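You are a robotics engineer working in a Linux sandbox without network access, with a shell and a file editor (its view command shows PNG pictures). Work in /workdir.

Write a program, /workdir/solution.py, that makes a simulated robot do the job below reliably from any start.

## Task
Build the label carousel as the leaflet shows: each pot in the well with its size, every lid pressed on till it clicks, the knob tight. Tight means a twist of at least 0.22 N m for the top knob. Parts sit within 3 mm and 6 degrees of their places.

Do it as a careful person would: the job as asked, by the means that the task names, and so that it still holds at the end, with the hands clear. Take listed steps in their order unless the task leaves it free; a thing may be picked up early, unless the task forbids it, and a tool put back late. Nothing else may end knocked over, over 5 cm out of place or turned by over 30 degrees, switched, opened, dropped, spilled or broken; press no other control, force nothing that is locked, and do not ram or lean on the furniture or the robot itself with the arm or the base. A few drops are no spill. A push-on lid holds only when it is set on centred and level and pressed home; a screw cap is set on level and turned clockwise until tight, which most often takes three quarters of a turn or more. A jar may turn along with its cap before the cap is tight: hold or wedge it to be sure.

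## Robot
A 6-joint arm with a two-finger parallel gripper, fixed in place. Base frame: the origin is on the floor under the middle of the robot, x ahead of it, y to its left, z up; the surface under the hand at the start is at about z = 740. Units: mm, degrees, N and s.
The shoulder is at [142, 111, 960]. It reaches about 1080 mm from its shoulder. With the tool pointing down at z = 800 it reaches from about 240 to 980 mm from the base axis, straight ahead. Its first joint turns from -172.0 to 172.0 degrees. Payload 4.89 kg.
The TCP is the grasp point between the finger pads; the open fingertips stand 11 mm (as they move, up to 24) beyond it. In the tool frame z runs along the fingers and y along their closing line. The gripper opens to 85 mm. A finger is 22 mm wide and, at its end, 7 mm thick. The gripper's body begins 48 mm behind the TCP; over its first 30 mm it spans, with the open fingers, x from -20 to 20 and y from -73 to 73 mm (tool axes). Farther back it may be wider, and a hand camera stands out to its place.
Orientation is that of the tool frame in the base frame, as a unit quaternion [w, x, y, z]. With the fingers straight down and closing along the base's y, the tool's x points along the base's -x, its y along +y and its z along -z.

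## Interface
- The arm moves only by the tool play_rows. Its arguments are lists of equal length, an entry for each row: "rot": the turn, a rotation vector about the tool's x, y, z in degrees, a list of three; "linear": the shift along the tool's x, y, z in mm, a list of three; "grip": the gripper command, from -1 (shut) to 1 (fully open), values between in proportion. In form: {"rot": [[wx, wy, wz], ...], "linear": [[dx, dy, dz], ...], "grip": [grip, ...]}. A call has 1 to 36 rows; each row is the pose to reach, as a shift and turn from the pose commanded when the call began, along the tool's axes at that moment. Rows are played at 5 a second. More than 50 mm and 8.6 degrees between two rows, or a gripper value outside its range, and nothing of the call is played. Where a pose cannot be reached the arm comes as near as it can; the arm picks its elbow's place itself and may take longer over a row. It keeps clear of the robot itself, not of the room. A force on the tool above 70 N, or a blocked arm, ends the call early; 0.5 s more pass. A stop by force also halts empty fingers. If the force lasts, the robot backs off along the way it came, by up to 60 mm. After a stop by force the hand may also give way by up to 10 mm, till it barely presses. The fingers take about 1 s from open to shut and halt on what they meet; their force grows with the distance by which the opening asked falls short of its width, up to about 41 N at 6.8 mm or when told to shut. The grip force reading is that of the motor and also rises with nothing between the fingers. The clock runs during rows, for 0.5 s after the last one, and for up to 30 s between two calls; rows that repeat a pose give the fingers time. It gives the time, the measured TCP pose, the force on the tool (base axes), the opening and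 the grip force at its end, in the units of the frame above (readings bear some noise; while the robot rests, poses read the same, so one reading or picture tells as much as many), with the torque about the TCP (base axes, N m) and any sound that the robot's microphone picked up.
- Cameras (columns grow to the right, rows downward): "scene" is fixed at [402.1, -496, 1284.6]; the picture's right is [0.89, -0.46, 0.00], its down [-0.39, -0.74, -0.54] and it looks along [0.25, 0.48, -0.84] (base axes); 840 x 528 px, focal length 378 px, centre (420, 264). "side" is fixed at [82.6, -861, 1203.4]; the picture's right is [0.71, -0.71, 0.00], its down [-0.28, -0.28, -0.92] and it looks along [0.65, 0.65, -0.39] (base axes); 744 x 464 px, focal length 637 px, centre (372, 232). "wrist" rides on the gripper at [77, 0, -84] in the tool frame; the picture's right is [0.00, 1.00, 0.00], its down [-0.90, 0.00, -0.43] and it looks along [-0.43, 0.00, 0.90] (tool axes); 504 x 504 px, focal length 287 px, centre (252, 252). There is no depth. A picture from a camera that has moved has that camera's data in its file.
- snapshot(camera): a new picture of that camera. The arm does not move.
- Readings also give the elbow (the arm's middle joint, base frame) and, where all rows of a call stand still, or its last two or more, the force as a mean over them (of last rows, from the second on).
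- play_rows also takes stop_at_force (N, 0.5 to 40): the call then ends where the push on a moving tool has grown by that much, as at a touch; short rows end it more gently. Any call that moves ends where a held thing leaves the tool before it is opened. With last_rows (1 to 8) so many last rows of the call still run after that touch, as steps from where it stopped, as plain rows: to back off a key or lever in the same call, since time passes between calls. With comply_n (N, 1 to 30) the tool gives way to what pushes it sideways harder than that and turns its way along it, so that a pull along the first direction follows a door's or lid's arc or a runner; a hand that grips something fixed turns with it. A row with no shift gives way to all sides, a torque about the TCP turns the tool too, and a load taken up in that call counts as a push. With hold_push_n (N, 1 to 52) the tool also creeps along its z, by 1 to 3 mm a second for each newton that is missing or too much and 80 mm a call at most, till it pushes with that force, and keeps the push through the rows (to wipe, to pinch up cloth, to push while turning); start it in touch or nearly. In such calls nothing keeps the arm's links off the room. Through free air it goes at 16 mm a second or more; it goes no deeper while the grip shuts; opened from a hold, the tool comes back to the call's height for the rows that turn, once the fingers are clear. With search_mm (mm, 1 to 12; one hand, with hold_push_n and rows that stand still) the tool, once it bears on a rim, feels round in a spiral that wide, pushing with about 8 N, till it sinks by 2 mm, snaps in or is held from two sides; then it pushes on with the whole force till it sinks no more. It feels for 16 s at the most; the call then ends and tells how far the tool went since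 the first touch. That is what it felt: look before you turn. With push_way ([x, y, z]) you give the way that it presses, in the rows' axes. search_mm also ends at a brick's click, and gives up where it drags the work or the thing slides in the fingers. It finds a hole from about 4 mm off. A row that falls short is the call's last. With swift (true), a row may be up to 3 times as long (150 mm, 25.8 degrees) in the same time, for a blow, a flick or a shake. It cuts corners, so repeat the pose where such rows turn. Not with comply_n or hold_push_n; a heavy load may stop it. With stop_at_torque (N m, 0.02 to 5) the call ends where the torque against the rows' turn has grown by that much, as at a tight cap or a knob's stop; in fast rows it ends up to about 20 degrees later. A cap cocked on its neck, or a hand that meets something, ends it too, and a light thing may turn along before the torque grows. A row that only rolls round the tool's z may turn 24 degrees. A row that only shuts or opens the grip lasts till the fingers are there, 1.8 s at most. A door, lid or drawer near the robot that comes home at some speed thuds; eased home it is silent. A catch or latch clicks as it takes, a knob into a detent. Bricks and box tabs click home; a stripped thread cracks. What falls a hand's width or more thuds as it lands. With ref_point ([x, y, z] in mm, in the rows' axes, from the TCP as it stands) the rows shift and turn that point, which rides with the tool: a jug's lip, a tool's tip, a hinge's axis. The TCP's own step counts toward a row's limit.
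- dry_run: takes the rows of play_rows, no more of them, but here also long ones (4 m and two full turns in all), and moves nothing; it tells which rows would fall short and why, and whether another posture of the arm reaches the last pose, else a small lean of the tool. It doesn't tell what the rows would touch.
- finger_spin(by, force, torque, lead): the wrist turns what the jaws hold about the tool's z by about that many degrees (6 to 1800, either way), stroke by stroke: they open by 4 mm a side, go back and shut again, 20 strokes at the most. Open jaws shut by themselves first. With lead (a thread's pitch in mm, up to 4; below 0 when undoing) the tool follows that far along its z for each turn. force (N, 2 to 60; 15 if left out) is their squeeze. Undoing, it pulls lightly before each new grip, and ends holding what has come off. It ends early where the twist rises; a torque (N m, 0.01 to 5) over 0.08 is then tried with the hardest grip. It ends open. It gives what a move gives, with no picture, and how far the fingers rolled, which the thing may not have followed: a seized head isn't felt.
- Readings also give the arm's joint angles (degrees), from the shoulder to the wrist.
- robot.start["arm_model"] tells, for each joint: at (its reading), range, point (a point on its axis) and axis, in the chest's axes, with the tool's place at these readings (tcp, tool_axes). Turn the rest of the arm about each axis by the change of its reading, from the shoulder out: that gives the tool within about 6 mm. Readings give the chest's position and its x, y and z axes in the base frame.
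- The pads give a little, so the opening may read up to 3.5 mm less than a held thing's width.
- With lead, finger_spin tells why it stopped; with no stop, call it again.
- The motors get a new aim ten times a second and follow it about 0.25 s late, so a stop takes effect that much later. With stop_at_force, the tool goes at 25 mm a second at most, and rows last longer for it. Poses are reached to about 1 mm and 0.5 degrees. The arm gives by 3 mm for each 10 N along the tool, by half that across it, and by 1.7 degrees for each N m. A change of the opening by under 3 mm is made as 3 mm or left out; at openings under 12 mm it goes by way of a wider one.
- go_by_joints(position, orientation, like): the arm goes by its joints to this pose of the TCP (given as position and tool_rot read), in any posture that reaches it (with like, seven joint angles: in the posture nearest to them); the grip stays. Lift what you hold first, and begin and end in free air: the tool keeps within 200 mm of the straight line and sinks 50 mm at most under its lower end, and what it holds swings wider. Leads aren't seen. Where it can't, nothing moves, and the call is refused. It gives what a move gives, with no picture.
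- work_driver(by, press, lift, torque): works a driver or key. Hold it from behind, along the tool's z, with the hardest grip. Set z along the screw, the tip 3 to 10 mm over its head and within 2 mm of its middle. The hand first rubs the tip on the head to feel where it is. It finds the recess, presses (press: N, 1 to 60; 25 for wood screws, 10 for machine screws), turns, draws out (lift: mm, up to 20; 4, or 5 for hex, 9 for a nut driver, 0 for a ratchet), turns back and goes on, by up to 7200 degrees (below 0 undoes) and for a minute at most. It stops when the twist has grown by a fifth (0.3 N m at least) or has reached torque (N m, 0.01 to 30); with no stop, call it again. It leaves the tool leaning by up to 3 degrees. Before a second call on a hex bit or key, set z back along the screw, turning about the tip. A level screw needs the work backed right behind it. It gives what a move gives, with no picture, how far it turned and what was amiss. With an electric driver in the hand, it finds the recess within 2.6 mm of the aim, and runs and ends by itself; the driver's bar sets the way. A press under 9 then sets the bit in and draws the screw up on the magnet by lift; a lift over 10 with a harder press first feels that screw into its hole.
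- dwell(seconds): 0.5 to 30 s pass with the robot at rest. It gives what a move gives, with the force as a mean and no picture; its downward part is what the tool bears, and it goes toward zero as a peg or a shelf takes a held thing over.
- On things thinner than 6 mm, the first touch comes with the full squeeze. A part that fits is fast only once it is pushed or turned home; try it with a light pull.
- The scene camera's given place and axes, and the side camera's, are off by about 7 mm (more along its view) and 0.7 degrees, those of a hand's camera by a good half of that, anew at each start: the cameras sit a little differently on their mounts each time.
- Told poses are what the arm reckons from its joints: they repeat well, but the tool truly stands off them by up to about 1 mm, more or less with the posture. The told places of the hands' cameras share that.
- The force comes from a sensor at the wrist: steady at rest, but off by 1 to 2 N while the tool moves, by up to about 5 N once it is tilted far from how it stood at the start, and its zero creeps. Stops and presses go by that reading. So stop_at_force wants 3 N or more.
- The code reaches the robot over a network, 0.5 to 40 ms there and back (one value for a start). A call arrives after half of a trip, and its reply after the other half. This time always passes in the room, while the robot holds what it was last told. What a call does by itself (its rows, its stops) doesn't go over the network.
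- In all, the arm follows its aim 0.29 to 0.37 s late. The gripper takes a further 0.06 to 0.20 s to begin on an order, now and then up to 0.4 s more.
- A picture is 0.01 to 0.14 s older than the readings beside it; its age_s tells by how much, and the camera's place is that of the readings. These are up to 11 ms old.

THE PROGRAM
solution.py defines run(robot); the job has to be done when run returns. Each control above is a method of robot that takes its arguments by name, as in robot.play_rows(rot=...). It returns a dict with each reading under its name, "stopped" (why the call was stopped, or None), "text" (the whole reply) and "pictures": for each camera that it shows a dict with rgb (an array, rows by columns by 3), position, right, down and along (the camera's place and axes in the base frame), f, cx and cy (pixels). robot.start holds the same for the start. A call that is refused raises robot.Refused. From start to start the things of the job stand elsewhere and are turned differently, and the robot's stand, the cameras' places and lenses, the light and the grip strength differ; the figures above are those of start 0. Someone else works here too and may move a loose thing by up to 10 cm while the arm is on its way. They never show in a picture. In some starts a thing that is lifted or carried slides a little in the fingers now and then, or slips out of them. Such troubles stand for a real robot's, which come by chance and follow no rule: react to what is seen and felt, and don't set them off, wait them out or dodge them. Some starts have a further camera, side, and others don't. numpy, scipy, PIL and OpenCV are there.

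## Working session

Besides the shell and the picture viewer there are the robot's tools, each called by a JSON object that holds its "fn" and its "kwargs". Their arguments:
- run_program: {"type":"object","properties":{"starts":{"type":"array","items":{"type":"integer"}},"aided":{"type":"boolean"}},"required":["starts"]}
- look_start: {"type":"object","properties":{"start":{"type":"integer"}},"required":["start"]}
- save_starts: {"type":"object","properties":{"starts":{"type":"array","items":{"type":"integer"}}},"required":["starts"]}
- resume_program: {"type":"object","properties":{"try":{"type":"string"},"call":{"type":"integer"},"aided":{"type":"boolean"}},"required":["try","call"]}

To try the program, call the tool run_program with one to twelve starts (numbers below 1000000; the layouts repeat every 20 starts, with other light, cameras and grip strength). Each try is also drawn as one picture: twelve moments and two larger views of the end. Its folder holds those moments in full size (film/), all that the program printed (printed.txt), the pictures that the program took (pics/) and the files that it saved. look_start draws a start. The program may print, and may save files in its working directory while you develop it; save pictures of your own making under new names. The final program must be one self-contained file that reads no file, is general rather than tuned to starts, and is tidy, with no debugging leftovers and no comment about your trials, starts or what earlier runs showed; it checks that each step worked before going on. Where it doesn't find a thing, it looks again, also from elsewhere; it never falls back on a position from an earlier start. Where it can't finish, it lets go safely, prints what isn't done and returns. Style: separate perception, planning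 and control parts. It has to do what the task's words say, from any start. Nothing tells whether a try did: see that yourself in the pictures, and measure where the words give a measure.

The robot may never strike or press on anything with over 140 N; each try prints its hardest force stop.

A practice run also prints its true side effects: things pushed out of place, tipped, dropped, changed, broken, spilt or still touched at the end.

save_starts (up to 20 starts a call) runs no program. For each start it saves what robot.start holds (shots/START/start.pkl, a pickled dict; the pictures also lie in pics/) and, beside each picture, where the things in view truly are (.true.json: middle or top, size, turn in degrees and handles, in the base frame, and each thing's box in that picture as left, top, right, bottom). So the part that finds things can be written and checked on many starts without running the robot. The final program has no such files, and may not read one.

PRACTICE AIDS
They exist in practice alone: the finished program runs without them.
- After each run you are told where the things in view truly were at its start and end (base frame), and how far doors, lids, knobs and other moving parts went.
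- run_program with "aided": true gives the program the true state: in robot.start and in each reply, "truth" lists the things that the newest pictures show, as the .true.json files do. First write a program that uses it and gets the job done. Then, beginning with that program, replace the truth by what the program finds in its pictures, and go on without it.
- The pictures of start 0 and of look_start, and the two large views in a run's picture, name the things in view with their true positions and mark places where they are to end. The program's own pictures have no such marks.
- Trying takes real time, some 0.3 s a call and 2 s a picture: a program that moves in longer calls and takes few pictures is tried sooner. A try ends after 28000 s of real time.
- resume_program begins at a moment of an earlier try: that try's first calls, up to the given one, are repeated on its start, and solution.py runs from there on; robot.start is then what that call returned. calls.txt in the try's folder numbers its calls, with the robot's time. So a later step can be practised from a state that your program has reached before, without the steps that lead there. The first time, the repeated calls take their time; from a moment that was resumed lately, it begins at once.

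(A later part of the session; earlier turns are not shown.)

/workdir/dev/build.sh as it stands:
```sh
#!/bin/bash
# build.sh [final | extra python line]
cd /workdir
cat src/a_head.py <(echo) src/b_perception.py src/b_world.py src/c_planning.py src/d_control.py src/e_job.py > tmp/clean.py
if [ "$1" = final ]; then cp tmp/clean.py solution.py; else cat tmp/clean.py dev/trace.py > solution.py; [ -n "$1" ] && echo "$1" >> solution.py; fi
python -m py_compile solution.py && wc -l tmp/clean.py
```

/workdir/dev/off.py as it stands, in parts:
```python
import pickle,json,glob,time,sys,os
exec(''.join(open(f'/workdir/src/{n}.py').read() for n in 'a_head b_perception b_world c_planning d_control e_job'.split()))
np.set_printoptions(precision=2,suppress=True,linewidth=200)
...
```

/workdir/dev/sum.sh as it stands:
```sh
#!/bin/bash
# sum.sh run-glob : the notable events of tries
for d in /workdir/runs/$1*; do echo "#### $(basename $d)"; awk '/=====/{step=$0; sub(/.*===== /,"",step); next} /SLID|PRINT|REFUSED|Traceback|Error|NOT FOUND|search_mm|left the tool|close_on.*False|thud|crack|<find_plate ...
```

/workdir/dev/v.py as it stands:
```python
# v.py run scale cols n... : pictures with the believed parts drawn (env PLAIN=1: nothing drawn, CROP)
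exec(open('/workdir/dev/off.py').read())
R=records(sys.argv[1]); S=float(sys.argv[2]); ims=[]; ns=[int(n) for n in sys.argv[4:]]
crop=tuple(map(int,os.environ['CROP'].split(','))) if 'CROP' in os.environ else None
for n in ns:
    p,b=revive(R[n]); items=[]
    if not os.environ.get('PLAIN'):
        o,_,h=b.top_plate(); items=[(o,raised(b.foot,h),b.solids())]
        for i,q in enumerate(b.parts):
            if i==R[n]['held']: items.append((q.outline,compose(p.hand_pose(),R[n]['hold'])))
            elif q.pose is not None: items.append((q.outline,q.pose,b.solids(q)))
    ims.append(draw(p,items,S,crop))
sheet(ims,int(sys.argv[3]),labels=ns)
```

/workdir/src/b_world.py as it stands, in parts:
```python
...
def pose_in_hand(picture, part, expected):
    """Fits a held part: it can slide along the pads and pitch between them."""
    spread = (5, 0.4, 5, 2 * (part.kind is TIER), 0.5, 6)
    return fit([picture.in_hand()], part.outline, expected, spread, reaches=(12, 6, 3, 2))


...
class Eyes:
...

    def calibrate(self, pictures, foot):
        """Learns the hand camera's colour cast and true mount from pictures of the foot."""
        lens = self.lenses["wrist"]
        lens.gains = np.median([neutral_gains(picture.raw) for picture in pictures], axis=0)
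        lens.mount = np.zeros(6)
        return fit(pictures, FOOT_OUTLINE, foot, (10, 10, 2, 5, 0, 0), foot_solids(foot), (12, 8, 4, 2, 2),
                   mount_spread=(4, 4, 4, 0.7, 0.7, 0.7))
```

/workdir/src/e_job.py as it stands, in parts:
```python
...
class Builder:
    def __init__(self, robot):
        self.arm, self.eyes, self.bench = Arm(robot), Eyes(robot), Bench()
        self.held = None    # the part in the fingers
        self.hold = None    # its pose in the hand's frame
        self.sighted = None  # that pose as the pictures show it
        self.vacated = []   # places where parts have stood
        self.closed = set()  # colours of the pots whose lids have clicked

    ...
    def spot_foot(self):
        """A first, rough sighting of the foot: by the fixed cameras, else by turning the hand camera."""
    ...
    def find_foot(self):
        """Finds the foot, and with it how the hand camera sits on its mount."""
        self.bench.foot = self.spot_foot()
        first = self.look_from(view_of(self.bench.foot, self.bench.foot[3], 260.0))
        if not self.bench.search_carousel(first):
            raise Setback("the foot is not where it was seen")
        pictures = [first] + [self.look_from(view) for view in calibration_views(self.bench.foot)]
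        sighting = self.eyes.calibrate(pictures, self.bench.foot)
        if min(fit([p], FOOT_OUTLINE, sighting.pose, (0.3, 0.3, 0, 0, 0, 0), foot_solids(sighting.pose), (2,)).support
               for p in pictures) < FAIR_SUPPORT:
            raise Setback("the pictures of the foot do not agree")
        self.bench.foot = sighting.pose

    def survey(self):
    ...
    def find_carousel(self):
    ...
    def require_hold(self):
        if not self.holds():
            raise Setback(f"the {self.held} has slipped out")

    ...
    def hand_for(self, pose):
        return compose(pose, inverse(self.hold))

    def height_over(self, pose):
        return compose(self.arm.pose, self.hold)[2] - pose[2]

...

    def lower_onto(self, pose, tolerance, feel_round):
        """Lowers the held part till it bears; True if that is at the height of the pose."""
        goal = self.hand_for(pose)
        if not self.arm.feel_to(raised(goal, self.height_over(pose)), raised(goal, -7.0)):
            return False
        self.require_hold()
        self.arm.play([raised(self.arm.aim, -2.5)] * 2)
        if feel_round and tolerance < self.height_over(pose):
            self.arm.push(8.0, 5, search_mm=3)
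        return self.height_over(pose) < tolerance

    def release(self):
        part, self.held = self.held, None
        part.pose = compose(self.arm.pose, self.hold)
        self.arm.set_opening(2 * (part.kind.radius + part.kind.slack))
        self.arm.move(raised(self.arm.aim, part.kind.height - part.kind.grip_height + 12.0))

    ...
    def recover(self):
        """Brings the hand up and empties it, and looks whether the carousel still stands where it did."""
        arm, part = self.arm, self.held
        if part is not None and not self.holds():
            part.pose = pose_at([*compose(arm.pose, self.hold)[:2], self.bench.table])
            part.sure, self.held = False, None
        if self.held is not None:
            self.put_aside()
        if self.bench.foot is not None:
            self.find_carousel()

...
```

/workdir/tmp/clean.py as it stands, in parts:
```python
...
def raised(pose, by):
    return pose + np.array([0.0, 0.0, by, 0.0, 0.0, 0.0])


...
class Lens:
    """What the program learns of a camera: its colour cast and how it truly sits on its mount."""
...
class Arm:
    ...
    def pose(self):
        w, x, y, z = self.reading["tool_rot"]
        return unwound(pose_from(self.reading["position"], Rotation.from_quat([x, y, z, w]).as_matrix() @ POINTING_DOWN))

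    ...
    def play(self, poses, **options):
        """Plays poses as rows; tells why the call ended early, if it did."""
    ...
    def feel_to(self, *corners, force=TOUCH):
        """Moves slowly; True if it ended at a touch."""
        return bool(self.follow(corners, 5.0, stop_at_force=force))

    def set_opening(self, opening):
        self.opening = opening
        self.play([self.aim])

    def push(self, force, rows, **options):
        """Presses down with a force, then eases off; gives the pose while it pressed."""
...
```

{"fn": "run_program", "kwargs": {"starts": [21,23,24]}}

```text
start 21: the program ran to its end; ended at 740 s after 377 calls; force stops 0; side effects: none; picture: runs/014_start21/film.png
truly, at the start (base frame, mm): carousel foot middle [545.0, -331.0, 804.0], turned -95.0 degrees; upper tier middle [762.0, -334.0, 762.0], turned -86.0 degrees; label pot middle [605.0, -85.0, 762.0], turned -109.0 degrees; label pot middle [525.0, -167.0, 762.0], turned -75.0 degrees; label pot middle [685.0, -3.0, 762.0], turned -90.0 degrees; label pot middle [525.0, -3.0, 762.0], turned -108.0 degrees; label pot middle [685.0, -85.0, 762.0], turned -94.0 degrees; label pot middle [525.0, -85.0, 762.0], turned -75.0 degrees; label pot middle [605.0, -167.0, 762.0], turned -106.0 degrees; label pot middle [605.0, -3.0, 762.0], turned -67.0 degrees; collar middle [525.0, -493.0, 748.0], turned -90.0 degrees; pot lid middle [525.0, -575.0, 749.0], turned 180.0 degrees; pot lid middle [525.0, -657.0, 749.0], turned 180.0 degrees; pot lid middle [605.0, -493.0, 749.0], turned 180.0 degrees; pot lid middle [605.0, -575.0, 749.0], turned 180.0 degrees; pot lid middle [605.0, -657.0, 749.0], turned 180.0 degrees
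truly, at the end (base frame, mm): carousel foot middle [545.0, -331.0, 804.0], turned -95.0 degrees; upper tier middle [545.0, -331.0, 828.0], turned -95.0 degrees; label pot middle [509.0, -289.0, 772.0], turned -108.0 degrees; label pot middle [502.0, -367.0, 772.0], turned -76.0 degrees; label pot middle [581.0, -374.0, 772.0], turned -89.0 degrees; label pot middle [588.0, -296.0, 772.0], turned -108.0 degrees; label pot middle [509.0, -289.0, 828.0], turned -94.0 degrees; label pot middle [503.0, -366.0, 828.0], turned -76.0 degrees; label pot middle [581.0, -375.0, 828.0], turned -106.0 degrees; label pot middle [589.0, -295.0, 828.0], turned -67.0 degrees; collar middle [545.0, -331.0, 854.0], turned -90.0 degrees; pot lid middle [502.0, -367.0, 788.0], turned -180.0 degrees; pot lid middle [581.0, -375.0, 844.0], turned 165.0 degrees; pot lid middle [581.0, -374.0, 788.0], turned -157.0 degrees; pot lid middle [588.0, -296.0, 788.0], turned -180.0 degrees; pot lid middle [589.0, -295.0, 844.0], turned 179.0 degrees
The carousel is built.
clock 740.3 calls 377 cpu 21

start 23: the program ran to its end; ended at 751 s after 391 calls; force stops 0; side effects: none; picture: runs/014_start23/film.png
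truly, at the start (base frame, mm): carousel foot middle [613.0, -287.0, 804.0], turned -92.0 degrees; upper tier middle [820.0, -284.0, 762.0], turned -93.0 degrees; label pot middle [630.0, -30.0, 762.0], turned -114.0 degrees; label pot middle [543.0, -105.0, 762.0], turned -80.0 degrees; label pot middle [717.0, 44.0, 762.0], turned -95.0 degrees; label pot middle [557.0, 58.0, 762.0], turned -113.0 degrees; label pot middle [710.0, -37.0, 762.0], turned -99.0 degrees; label pot middle [550.0, -24.0, 762.0], turned -80.0 degrees; label pot middle [623.0, -112.0, 762.0], turned -111.0 degrees; label pot middle [637.0, 51.0, 762.0], turned -72.0 degrees; collar middle [591.0, -442.0, 748.0], turned -90.0 degrees; pot lid middle [592.0, -524.0, 749.0], turned -180.0 degrees; pot lid middle [592.0, -606.0, 749.0], turned -180.0 degrees; pot lid middle [671.0, -442.0, 749.0], turned -180.0 degrees; pot lid middle [672.0, -524.0, 749.0], turned -180.0 degrees; pot lid middle [672.0, -606.0, 749.0], turned -180.0 degrees
truly, at the end (base frame, mm): carousel foot middle [613.0, -287.0, 804.0], turned -92.0 degrees; upper tier middle [613.0, -287.0, 828.0], turned -92.0 degrees; label pot middle [576.0, -247.0, 772.0], turned -114.0 degrees; label pot middle [573.0, -325.0, 772.0], turned -81.0 degrees; label pot middle [652.0, -328.0, 772.0], turned -95.0 degrees; label pot middle [654.0, -249.0, 772.0], turned -113.0 degrees; label pot middle [576.0, -247.0, 828.0], turned -104.0 degrees; label pot middle [572.0, -325.0, 828.0], turned -82.0 degrees; label pot middle [652.0, -329.0, 828.0], turned -110.0 degrees; label pot middle [654.0, -249.0, 828.0], turned -78.0 degrees; collar middle [613.0, -287.0, 854.0], turned -89.0 degrees; pot lid middle [652.0, -328.0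, 788.0], turned -179.0 degrees; pot lid middle [576.0, -247.0, 788.0], turned -141.0 degrees; pot lid middle [573.0, -325.0, 788.0], turned -180.0 degrees; pot lid middle [654.0, -249.0, 788.0], turned -180.0 degrees; pot lid middle [572.0, -324.0, 844.0], turned -180.0 degrees
The carousel is built.
clock 750.7 calls 391 cpu 22

start 24: the program ran to its end; ended at 814 s after 419 calls; force stops 0; side effects: none; picture: runs/014_start24/film.png
truly, at the start (base frame, mm): carousel foot middle [644.0, -281.0, 804.0], turned -88.0 degrees; upper tier middle [860.0, -281.0, 762.0], turned -94.0 degrees; label pot middle [705.0, -35.0, 762.0], turned -109.0 degrees; label pot middle [625.0, -117.0, 762.0], turned -75.0 degrees; label pot middle [785.0, 47.0, 762.0], turned -90.0 degrees; label pot middle [625.0, 47.0, 762.0], turned -108.0 degrees; label pot middle [785.0, -35.0, 762.0], turned -94.0 degrees; label pot middle [625.0, -35.0, 762.0], turned -75.0 degrees; label pot middle [705.0, -117.0, 762.0], turned -106.0 degrees; label pot middle [705.0, 47.0, 762.0], turned -67.0 degrees; collar middle [625.0, -443.0, 748.0], turned -90.0 degrees; pot lid middle [625.0, -525.0, 749.0], turned 180.0 degrees; pot lid middle [625.0, -607.0, 749.0], turned 180.0 degrees; pot lid middle [705.0, -443.0, 749.0], turned 180.0 degrees; pot lid middle [705.0, -525.0, 749.0], turned 180.0 degrees; pot lid middle [705.0, -607.0, 749.0], turned 180.0 degrees
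truly, at the end (base frame, mm): carousel foot middle [590.0, -266.0, 804.0], turned -91.0 degrees; upper tier middle [590.0, -266.0, 828.0], turned -90.0 degrees; label pot middle [551.0, -227.0, 772.0], turned -111.0 degrees; label pot middle [550.0, -306.0, 772.0], turned -79.0 degrees; label pot middle [629.0, -306.0, 772.0], turned -93.0 degrees; label pot middle [630.0, -227.0, 772.0], turned -111.0 degrees; label pot middle [552.0, -226.0, 828.0], turned -81.0 degrees; label pot middle [551.0, -304.0, 828.0], turned -76.0 degrees; label pot middle [629.0, -307.0, 828.0], turned -105.0 degrees; label pot middle [631.0, -227.0, 828.0], turned -67.0 degrees; collar middle [589.0, -266.0, 854.0], turned -91.0 degrees; pot lid middle [629.0, -306.0, 788.0], turned 177.0 degrees; pot lid middle [630.0, -227.0, 788.0], turned 147.0 degrees; pot lid middle [550.0, -306.0, 788.0], turned 155.0 degrees; pot lid middle [551.0, -227.0, 788.0], turned 177.0 degrees; pot lid middle [551.0, -304.0, 844.0], turned 179.0 degrees
finding the foot: the pictures of the foot do not agree
The carousel is built.
clock 814.4 calls 419 cpu 25
```

```bash
cd /workdir; dev/sum.sh 014; sed -n 1,60p runs/014_start24/log.txt | grep -v "snap" | cut -c1-200
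```

```text
#### 014_start21
finding the parts: [ 20   35.2] fit <find_plate> pics[20] [ 761.5 -334.1  740.6    3.7    0.     0. ] d[ 2.2  0.8  0.8 -1.3  0.   0. ] s0.90 (0.0s)
purple pot: [250  548.6] check_hold SLID hold [ -0.5   0.7 -37.    0.    0.2  -0.8] (0.0s)
lid of the orange pot: [376  739.0] PRINT The carousel is built.
1.0 0.9 1.0 1.0 -0.3 1.4 1.3 1.5 1.3 
clock 740.3 calls 377 cpu 21
#### 014_start23
finding the parts: [ 18   27.1] fit <find_plate> pics[18] [ 820.6 -283.4  740.3   -3.2    0.     0. ] d[ 2.9 -1.6 -0.6 -3.2  0.   0. ] s0.33 (0.0s)
finding the parts: [ 20   33.9] fit <find_plate> pics[20] [ 819.1 -284.5  742.    -3.4    0.     0. ] d[-0.  -0.9  1.1  1.6  0.   0. ] s0.91 (0.0s)
purple pot: [250  544.0] check_hold SLID hold [ -0.5  -0.2 -34.9   0.    0.1  -0.8] (0.0s)
orange pot: [282  591.0] check_hold SLID hold [ -0.3  -0.4 -39.2  -0.   -0.1   0.2] (0.0s)
lid of the orange pot: [376  731.0] check_hold SLID hold [ -0.1  -0.4 -28.4  -0.    0.4   0.2] (0.0s)
lid of the orange pot: [390  749.4] PRINT The carousel is built.
0.8 0.9 0.8 1.0 -0.2 1.3 1.2 1.3 1.4 
clock 750.7 calls 391 cpu 22
#### 014_start24
finding the foot: [ 17   26.6] PRINT finding the foot: the pictures of the foot do not agree
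finding the parts: [ 39   63.6] fit <find_plate> pics[39] [ 858.2 -281.9  740.8   -4.1    0.     0. ] d[-1.2  0.7  1.2  0.9  0.   0. ] s0.84 (0.0s)
blue pot: [ 51   84.4] check_hold SLID hold [ -0.5   0.1 -35.3   0.   -0.1  -0.6] (0.0s)
green pot: [ 68  109.2] check_hold SLID hold [ -1.1   0.  -41.8   0.   -0.2  -0.7] (0.0s)
purple pot: [271  585.6] check_hold SLID hold [ -0.6   0.4 -35.   -0.    0.2  -0.9] (0.0s)
lid of the orange pot: [402  776.5] check_hold SLID hold [ -2.6   0.3 -26.1  -0.   -0.   -0. ] (0.0s)
lid of the orange pot: [407  799.0]   play n5 {'hold_push_n': 8.0, 'search_mm': 3} [ 553.7 -226.9  866.8  -44.9   -0.3    0.4] F [-1.83, -0.14, 7.87] Tz 0.0 gap 50.4 20.2 the tool went since the first
lid of the orange pot: [418  813.1] PRINT The carousel is built.
1.2 1.2 0.9 -0.2 0.0 1.6 1.6 1.6 1.7 
clock 814.4 calls 419 cpu 25
[  0    0.0] ===== finding the foot
[  2    0.0] fit <find_plate> pics[''] [ 652.9 -282.2  744.7    1.8    0.     0. ] d[5.5 7.  4.7 1.8 0.  0. ] s0.74 (0.0s)
[  3    4.8]   play n10  [ 547.5 -285.4 1000.3    1.7    0.1    0. ] F [0.51, 0.26, 0.1] Tz 0.01 gap 85.3 0.1
[  4    4.8] fit <find_plate> pics[4] [ 641.  -283.9  743.6    1.7    0.     0. ] d[0.1 0.6 3.6 1.7 0.  0. ] s0.89 (0.0s)
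[  5   10.0]   play n17  [ 662.8 -242.   912.1 -118.2   -0.1    0.1] F [-0.18, -0.07, -0.11] Tz 0.0 gap 85.3 0.1
[  7   13.7]   play n15  [ 651.9 -291.4  912.3   -1.4    0.2    0.2] F [0.2, 0.3, -0.4] Tz 0.01 gap 85.3 0.1
[  8   17.1]   play n14  [ 642.6 -331.6  911.9   92.2    0.     0. ] F [-0.47, 0.47, 0.1] Tz 0.0 gap 85.3 0.1
[ 10   20.6]   play n14  [ 545.4 -287.2  886.5    1.7    0.6  -19.9] F [0.26, -0.39, -0.3] Tz 0.01 gap 85.3 0.0
[ 12   22.9]   play n8  [ 661.8 -283.4  918.5    1.5   -0.9   24.9] F [-0.58, 1.05, 0.62] Tz 0.08 gap 85.3 0.0
[ 14   24.7]   play n6  [ 625.9 -214.   931.9    1.7    0.1   -0.1] F [-0.11, 0.17, -0.15] Tz -0.01 gap 85.3 0.0
[ 16   26.6]   play n6  [ 629.7 -354.8  932.3    1.7    0.1   -0.1] F [-0.13, -0.32, -0.1] Tz 0.0 gap 85.3 0.1
[ 17   26.6] fit <calibrate> pics[4, 6, 9, 11, 13, 15, 17] [ 630.1 -285.3  741.     2.8    0.     0. ] d[-10.9  -1.3   1.    1.1   0.    0. ] s0.16 (0.3s)
[ 17   26.6] calibrate mount [-3.98, -2.17, -3.69, 1.36, 0.44, -0.87] gains [0.9200000166893005, 0.9300000071525574, 1.0099999904632568] (0.3s)
[ 17   26.6] fit <<genexpr>> pics[4] [ 630.2 -285.2  741.     2.8    0.     0. ] d[0.1 0.  0.  0.  0.  0. ] s0.92 (0.0s)
[ 17   26.6] fit <<genexpr>> pics[6] [ 630.1 -285.3  741.     2.8    0.     0. ] d[ 0. -0.  0.  0.  0.  0.] s0.02 (0.0s)
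[ 17   26.6] fit <<genexpr>> pics[9] [ 630.1 -285.3  741.     2.8    0.     0. ] d[ 0. -0.  0.  0.  0.  0.] s0.03 (0.0s)
[ 17   26.6] fit <<genexpr>> pics[11] [ 630.1 -285.3  741.     2.8    0.     0. ] d[-0. -0.  0.  0.  0.  0.] s0.02 (0.0s)
[ 17   26.6] fit <<genexpr>> pics[13] [ 629.9 -285.2  741.     2.8    0.     0. ] d[-0.1  0.   0.   0.   0.   0. ] s0.02 (0.0s)
[ 17   26.6] fit <<genexpr>> pics[15] [ 630.  -285.2  741.     2.8    0.     0. ] d[-0.1  0.   0.   0.   0.   0. ] s0.00 (0.0s)
[ 17   26.6] fit <<genexpr>> pics[17] [ 630.1 -285.3  741.     2.8    0.     0. ] d[-0.  0.  0.  0.  0.  0.] s0.00 (0.0s)
[ 17   26.6] PRINT finding the foot: the pictures of the foot do not agree
[ 18   28.6]   play n5  [ 583.  -285.5  910.     1.7    0.1   -0.1] F [-0.43, 0.07, -0.13] Tz 0.0 gap 85.3 0.1
[ 19   28.6] fit <track_carousel> pics[19] [ 641.1 -283.8  740.     1.5    0.     0. ] d[ 0.1  0.1  0.  -0.2  0.   0. ] s0.01 (0.0s)
[ 19   28.6] fit <find_plate> pics[19] [ 579.  -271.5  741.6    2.7    0.     0. ] d[ 2.3 -0.2  1.6 -2.3  0.   0. ] s0.93 (0.0s)
[ 20   28.6] fit <find_plate> pics[''] [ 596.7 -267.6  743.3    2.1    0.     0. ] d[-2.7 -1.5  3.3 -2.9  0.   0. ] s0.82 (0.0s)
[ 21   32.6]   play n6  [ 491.2 -271.1  999.7    2.2    0.3    0.1] F [-0.8, 0.11, 0.47] Tz -0.01 gap 85.3 0.1
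[ 22   32.6] fit <find_plate> pics[22] [ 576.8 -270.5  740.3    2.9    0.     0. ] d[ 1.4 -1.3  0.3 -2.1  0.   0. ] s0.95 (0.0s)
[ 23   38.3]   play n18  [ 601.1 -229.9  911.9 -120.8   -0.2    0.3] F [-0.03, -0.03, 0.04] Tz 0.0 gap 85.3 0.1
[ 25   42.0]   play n15  [ 586.9 -279.   912.3   -4.    -0.1    0. ] F [-0.2, 0.4, -0.2] Tz 0.0 gap 85.3 0.1
[ 26   45.4]   play n14  [ 576.1 -318.5  912.1   88.9   -0.3    0. ] F [-0.14, 0.17, -0.26] Tz 0.0 gap 85.3 0.2
[ 28   48.9]   play n14  [ 480.5 -275.6  886.7    2.9    1.2  -20.1] F [0.2, -0.42, -0.36] Tz 0.01 gap 85.3 0.1
[ 30   51.1]   play n8  [ 597.1 -269.6  918.     2.8   -1.2   25. ] F [-1.0, 0.86, 0.51] Tz 0.08 gap 85.3 0.1
[ 32   53.0]   play n6  [ 559.7 -201.3  931.7    2.7   -0.1   -0. ] F [0.12, 0.09, -0.27] Tz 0.0 gap 85.3 0.2
[ 34   54.9]   play n6  [ 567.3 -341.4  932.4    2.7   -0.1    0.1] F [0.16, -0.14, -0.16] Tz 0.0 gap 85.3 0.0
[ 35   54.9] fit <calibrate> pics[22, 24, 27, 29, 31, 33, 35] [ 589.5 -266.8  739.6    1.8    0.     0. ] d[12.7  3.8 -0.4 -1.1  0.   0. ] s0.87 (0.2s)
[ 35   54.9] calibrate mount [0.96, 0.53, 3.13, 0.09, 0.21, -0.07] gains [0.8700000047683716, 0.8799999952316284, 0.949999988079071] (0.2s)
[ 35   54.9] fit <<genexpr>> pics[22] [ 589.4 -266.8  739.6    1.8    0.     0. ] d[-0.1 -0.   0.   0.   0.   0. ] s0.87 (0.0s)
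[ 35   54.9] fit <<genexpr>> pics[24] [ 589.5 -266.7  739.6    1.8    0.     0. ] d[-0.   0.1  0.   0.   0.   0. ] s0.88 (0.0s)
[ 35   54.9] fit <<genexpr>> pics[27] [ 589.4 -266.8  739.6    1.8    0.     0. ] d[-0.1 -0.1  0.   0.   0.   0. ] s0.91 (0.0s)
[ 35   54.9] fit <<genexpr>> pics[29] [ 589.4 -266.7  739.6    1.8    0.     0. ] d[-0.1  0.1  0.   0.   0.   0. ] s0.91 (0.0s)
[ 35   54.9] fit <<genexpr>> pics[31] [ 589.5 -266.8  739.6    1.8    0.     0. ] d[ 0.1 -0.   0.   0.   0.   0. ] s1.00 (0.0s)
[ 35   54.9] fit <<genexpr>> pics[33] [ 589.4 -266.8  739.6    1.8    0.     0. ] d[-0.1 -0.   0.   0.   0.   0. ] s0.90 (0.0s)
```

View /workdir/runs/014_start24/film.png

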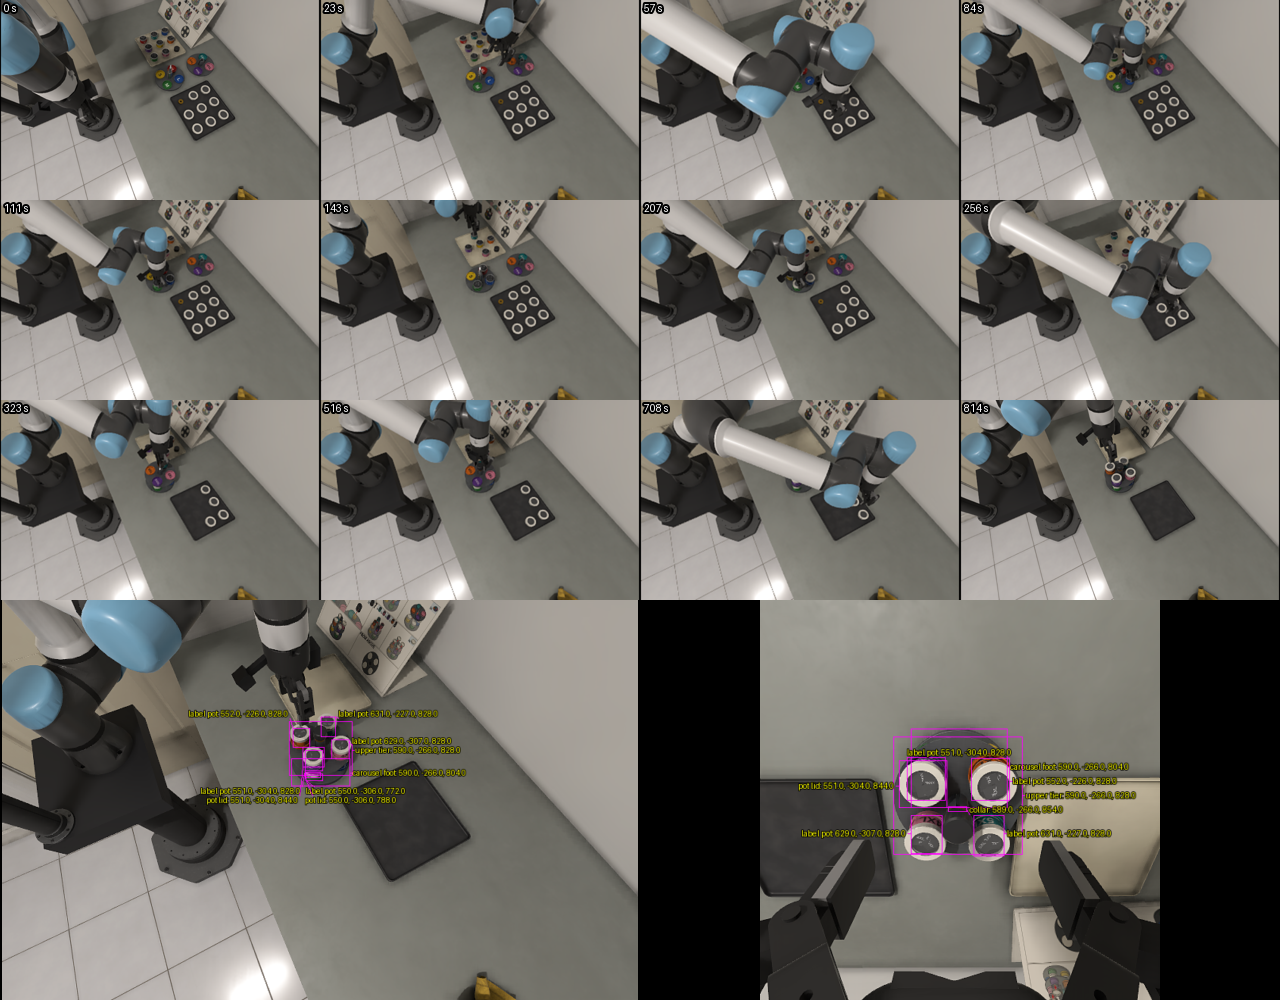

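```bash
cd /workdir; awk '/===== lid of the orange/,0' runs/014_start24/log.txt | grep -v " snap w" | tail -n 34 | cut -c1-210; python dev/v.py /workdir/runs/014_start24 1.5 3 400 402 404 2>&1 | tail -n 1
```

```text
[397  771.7]   play n14  [ 549.7 -227.2  881.3  -45.5    0.1    0.3] F [0.2, -0.28, -0.07] Tz 0.01 gap 50.8 22.6
[398  771.7] fit <pose_in_hand> pics[398] [ -0.6   0.2 -23.3  -0.   -0.   -0.4] d[-0.2 -0.   0.3  0.  -0.   0.3] s0.90 (0.0s)
[398  771.7] fit <track_carousel> pics[398] [ 588.6 -266.1  805.1   -0.6    0.     0. ] d[-0.4  0.1  0.  -0.1  0.   0. ] s0.77 (0.0s)
[398  771.7] height_over 19.8 off [-0.6  0.2] (0.0s)
[399  773.9]   play n10 {'stop_at_force': 4.0} [ 550.3 -227.8  866.3  -45.5    0.1    0.2] F [0.0, 0.0, 0.7] Tz 0.01 gap 50.4 20.3 stopped in row 8: the force on the tool changed by as much as was asked; the co
[400  774.9]   play n2  [ 550.5 -228.   866.1  -45.5    0.1    0.2] F [-0.7, 0.8, 7.3] Tz 0.0 gap 50.4 20.2
[400  774.9] height_over 4.6 off [ 0.3 -0.7] (0.0s)
[401  776.5]   play n5  [ 550.1 -227.8  881.3  -45.5    0.1    0.3] F [-0.09, 0.0, -0.49] Tz -0.02 gap 50.4 21.2
[402  776.5] fit <pose_in_hand> pics[402] [ -2.4   0.3 -26.4  -0.    0.   -0.4] d[-2.   0.1 -2.7  0.   0.   0.3] s0.86 (0.0s)
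[402  776.5] check_hold SLID hold [ -2.6   0.3 -26.1  -0.   -0.   -0. ] (0.0s)
[402  776.5] fit <track_carousel> pics[402] [ 588.5 -266.1  805.1   -0.6    0.     0. ] d[-0.5  0.2  0.  -0.1  0.   0. ] s0.75 (0.0s)
[403  778.3]   play n5  [ 550.4 -229.   884.   -45.5    0.1    0.3] F [-0.35, -0.08, -0.07] Tz -0.01 gap 50.4 20.2
[404  778.3] fit <pose_in_hand> pics[404] [ -2.4   0.3 -26.3  -0.    0.   -0.4] d[-0. -0.  0.  0. -0.  0.] s0.89 (0.0s)
[404  778.3] fit <track_carousel> pics[404] [ 588.5 -265.7  805.1   -0.6    0.     0. ] d[-0.5  0.6  0.  -0.1  0.   0. ] s0.73 (0.0s)
[404  778.3] height_over 19.8 off [-1.2 -0.1] (0.0s)
[405  780.3]   play n10 {'stop_at_force': 4.0} [ 551.9 -228.4  870.8  -45.5    0.1    0.3] F [0.5, -0.2, 0.3] Tz -0.01 gap 50.4 20.4 stopped in row 7: the force on the tool changed by as much as was asked; the 
[406  781.3]   play n2  [ 551.8 -228.5  869.   -45.5    0.1    0.3] F [0.3, -0.4, 0.3] Tz 0.0 gap 50.4 20.9
[406  781.3] height_over 4.8 off [0.2 0.4] (0.0s)
[407  799.0]   play n5 {'hold_push_n': 8.0, 'search_mm': 3} [ 553.7 -226.9  866.8  -44.9   -0.3    0.4] F [-1.83, -0.14, 7.87] Tz 0.0 gap 50.4 20.2 the tool went since the first touch: [1.6, 2.0, 0.6]
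[408  800.0]   play n2  [ 554.3 -226.5  867.3  -44.6   -0.1    0.8] F [-2.9, -0.2, 1.8] Tz 0.0 gap 50.4 20.0
[408  800.0] height_over 3.1 off [2.4 2.3] (0.0s)
[409  801.0]   play n1  [ 555.4 -225.8  867.4  -44.6   -0.3    0.4] F [-0.99, -0.13, 0.61] Tz -0.01 gap 63.6 0.2
[410  802.3]   play n3  [ 555.6 -225.9  886.6  -44.6   -0.3    0.4] F [-0.26, 0.11, 0.12] Tz -0.01 gap 63.6 0.1
[411  803.5]   play n3  [ 550.2 -226.4  884.6  -44.5   -0.    -0.4] F [-0.37, -0.16, -0.22] Tz -0.01 gap 63.6 0.1
[412  805.4]   play n1  [ 550.2 -226.4  884.5  -44.5   -0.    -0.4] F [-0.44, 0.05, -0.17] Tz -0.01 gap 0.0 29.8
[413  806.8]   play n6 {'stop_at_force': 4.0} [ 550.4 -226.5  873.9  -44.5   -0.    -0.4] F [0.3, -0.7, 1.1] Tz -0.01 gap 0.0 30.2 stopped in row 5: the force on the tool changed by as much as was asked; the co
[413  806.8] touch_top 1.7 (0.0s)
[414  808.6]   play n6 {'hold_push_n': 28.0} [ 550.5 -226.7  872.   -44.5   -0.2   -0.4] F [-3.81, 2.43, 21.8] Tz 0.02 gap 0.0 30.1 heard: snap
[415  809.7]   play n2  [ 550.6 -226.9  872.4  -44.5   -0.    -0.4] F [-1.0, -0.1, 5.4] Tz 0.01 gap 0.0 30.2
[416  810.9]   play n3  [ 550.4 -226.9  885.2  -44.5   -0.    -0.4] F [-0.14, -0.28, -0.05] Tz -0.02 gap 0.0 29.4
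[417  813.1]   play n8  [ 531.  -264.8  975.4   -0.5   -0.1   -0.1] F [-0.07, 0.15, 0.13] Tz -0.01 gap 85.3 0.1
[418  813.1] fit <track_carousel> pics[418] [ 588.5 -266.1  805.1   -0.7    0.     0. ] d[-0.6  0.2  0.  -0.1  0.   0. ] s0.78 (0.0s)
[418  813.1] PRINT The carousel is built.
[419  814.4]   play n3  [ 531.2 -265.  1000.3   -0.5   -0.1   -0.1] F [-0.13, -0.33, 0.32] Tz -0.02 gap 85.3 0.0
KeyError: 400
```

```bash
cd /workdir; cat > dev/ed.py <<'EOF'
def sub(path, old, new):
    s=open(path).read(); assert s.count(old)==1, (path, old[:60], s.count(old)); open(path,'w').write(s.replace(old,new))
def between(path, first, last, new):
    s=open(path).read(); a=s.index(first); b=s.index(last,a); open(path,'w').write(s[:a]+new+s[b:])
H,P,W,L,C,J=('/workdir/src/'+n+'.py' for n in 'a_head b_perception b_world c_planning d_control e_job'.split())
EOF
python - <<'EOF'
exec(open('/workdir/dev/ed.py').read())
between(J,'    def lower_onto(','    def release(','''    def lower_onto(self, pose, tolerance, feel_round):
        """Lowers the held part till it bears; True if that is at the height of the pose."""
        if not self.arm.bear_down(raised(self.hand_for(pose), -8.0)):
            return False
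        self.require_hold()
        if feel_round and tolerance < self.height_over(pose):
            self.arm.push(8.0, 5, search_mm=3)
        return self.height_over(pose) < tolerance

''')
sub(C,'''    def set_opening(self''','''    def bear_down(self, lowest):
        """Goes straight down until the hand bears on something for good; False if it meets nothing."""
        unloaded = self.lift
        for _ in range(4):
            if not self.feel_to(raised(lowest, self.aim[2] - lowest[2]), lowest):
                break
            self.play([raised(self.aim, -2.5)] * 2)
            if self.lift > unloaded + 2.0:
                return True
        return False

    def set_opening(self''')
sub(J,'''        self.bench.foot = self.spot_foot()
''','''        self.eyes.forget_calibration()
        self.bench.foot = self.spot_foot()
''')
sub(J,'''        if self.bench.foot is not None:
            self.find_carousel()''','''        if self.calibrated:
            self.find_carousel()''')
sub(J,'''        self.bench.foot = sighting.pose
''','''        self.bench.foot, self.calibrated = sighting.pose, True
''')
sub(J,'''        self.held = None    # the part''','''        self.calibrated = False
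        self.held = None    # the part''')
sub(W,'''    def calibrate(self''','''    def forget_calibration(self):
        self.lenses["wrist"] = Lens()

    def calibrate(self''')
sub(W,'''        lens.mount = np.zeros(6)
        return fit''','''        return fit''')
EOF
dev/build.sh
```

```text
1362 tmp/clean.py
```

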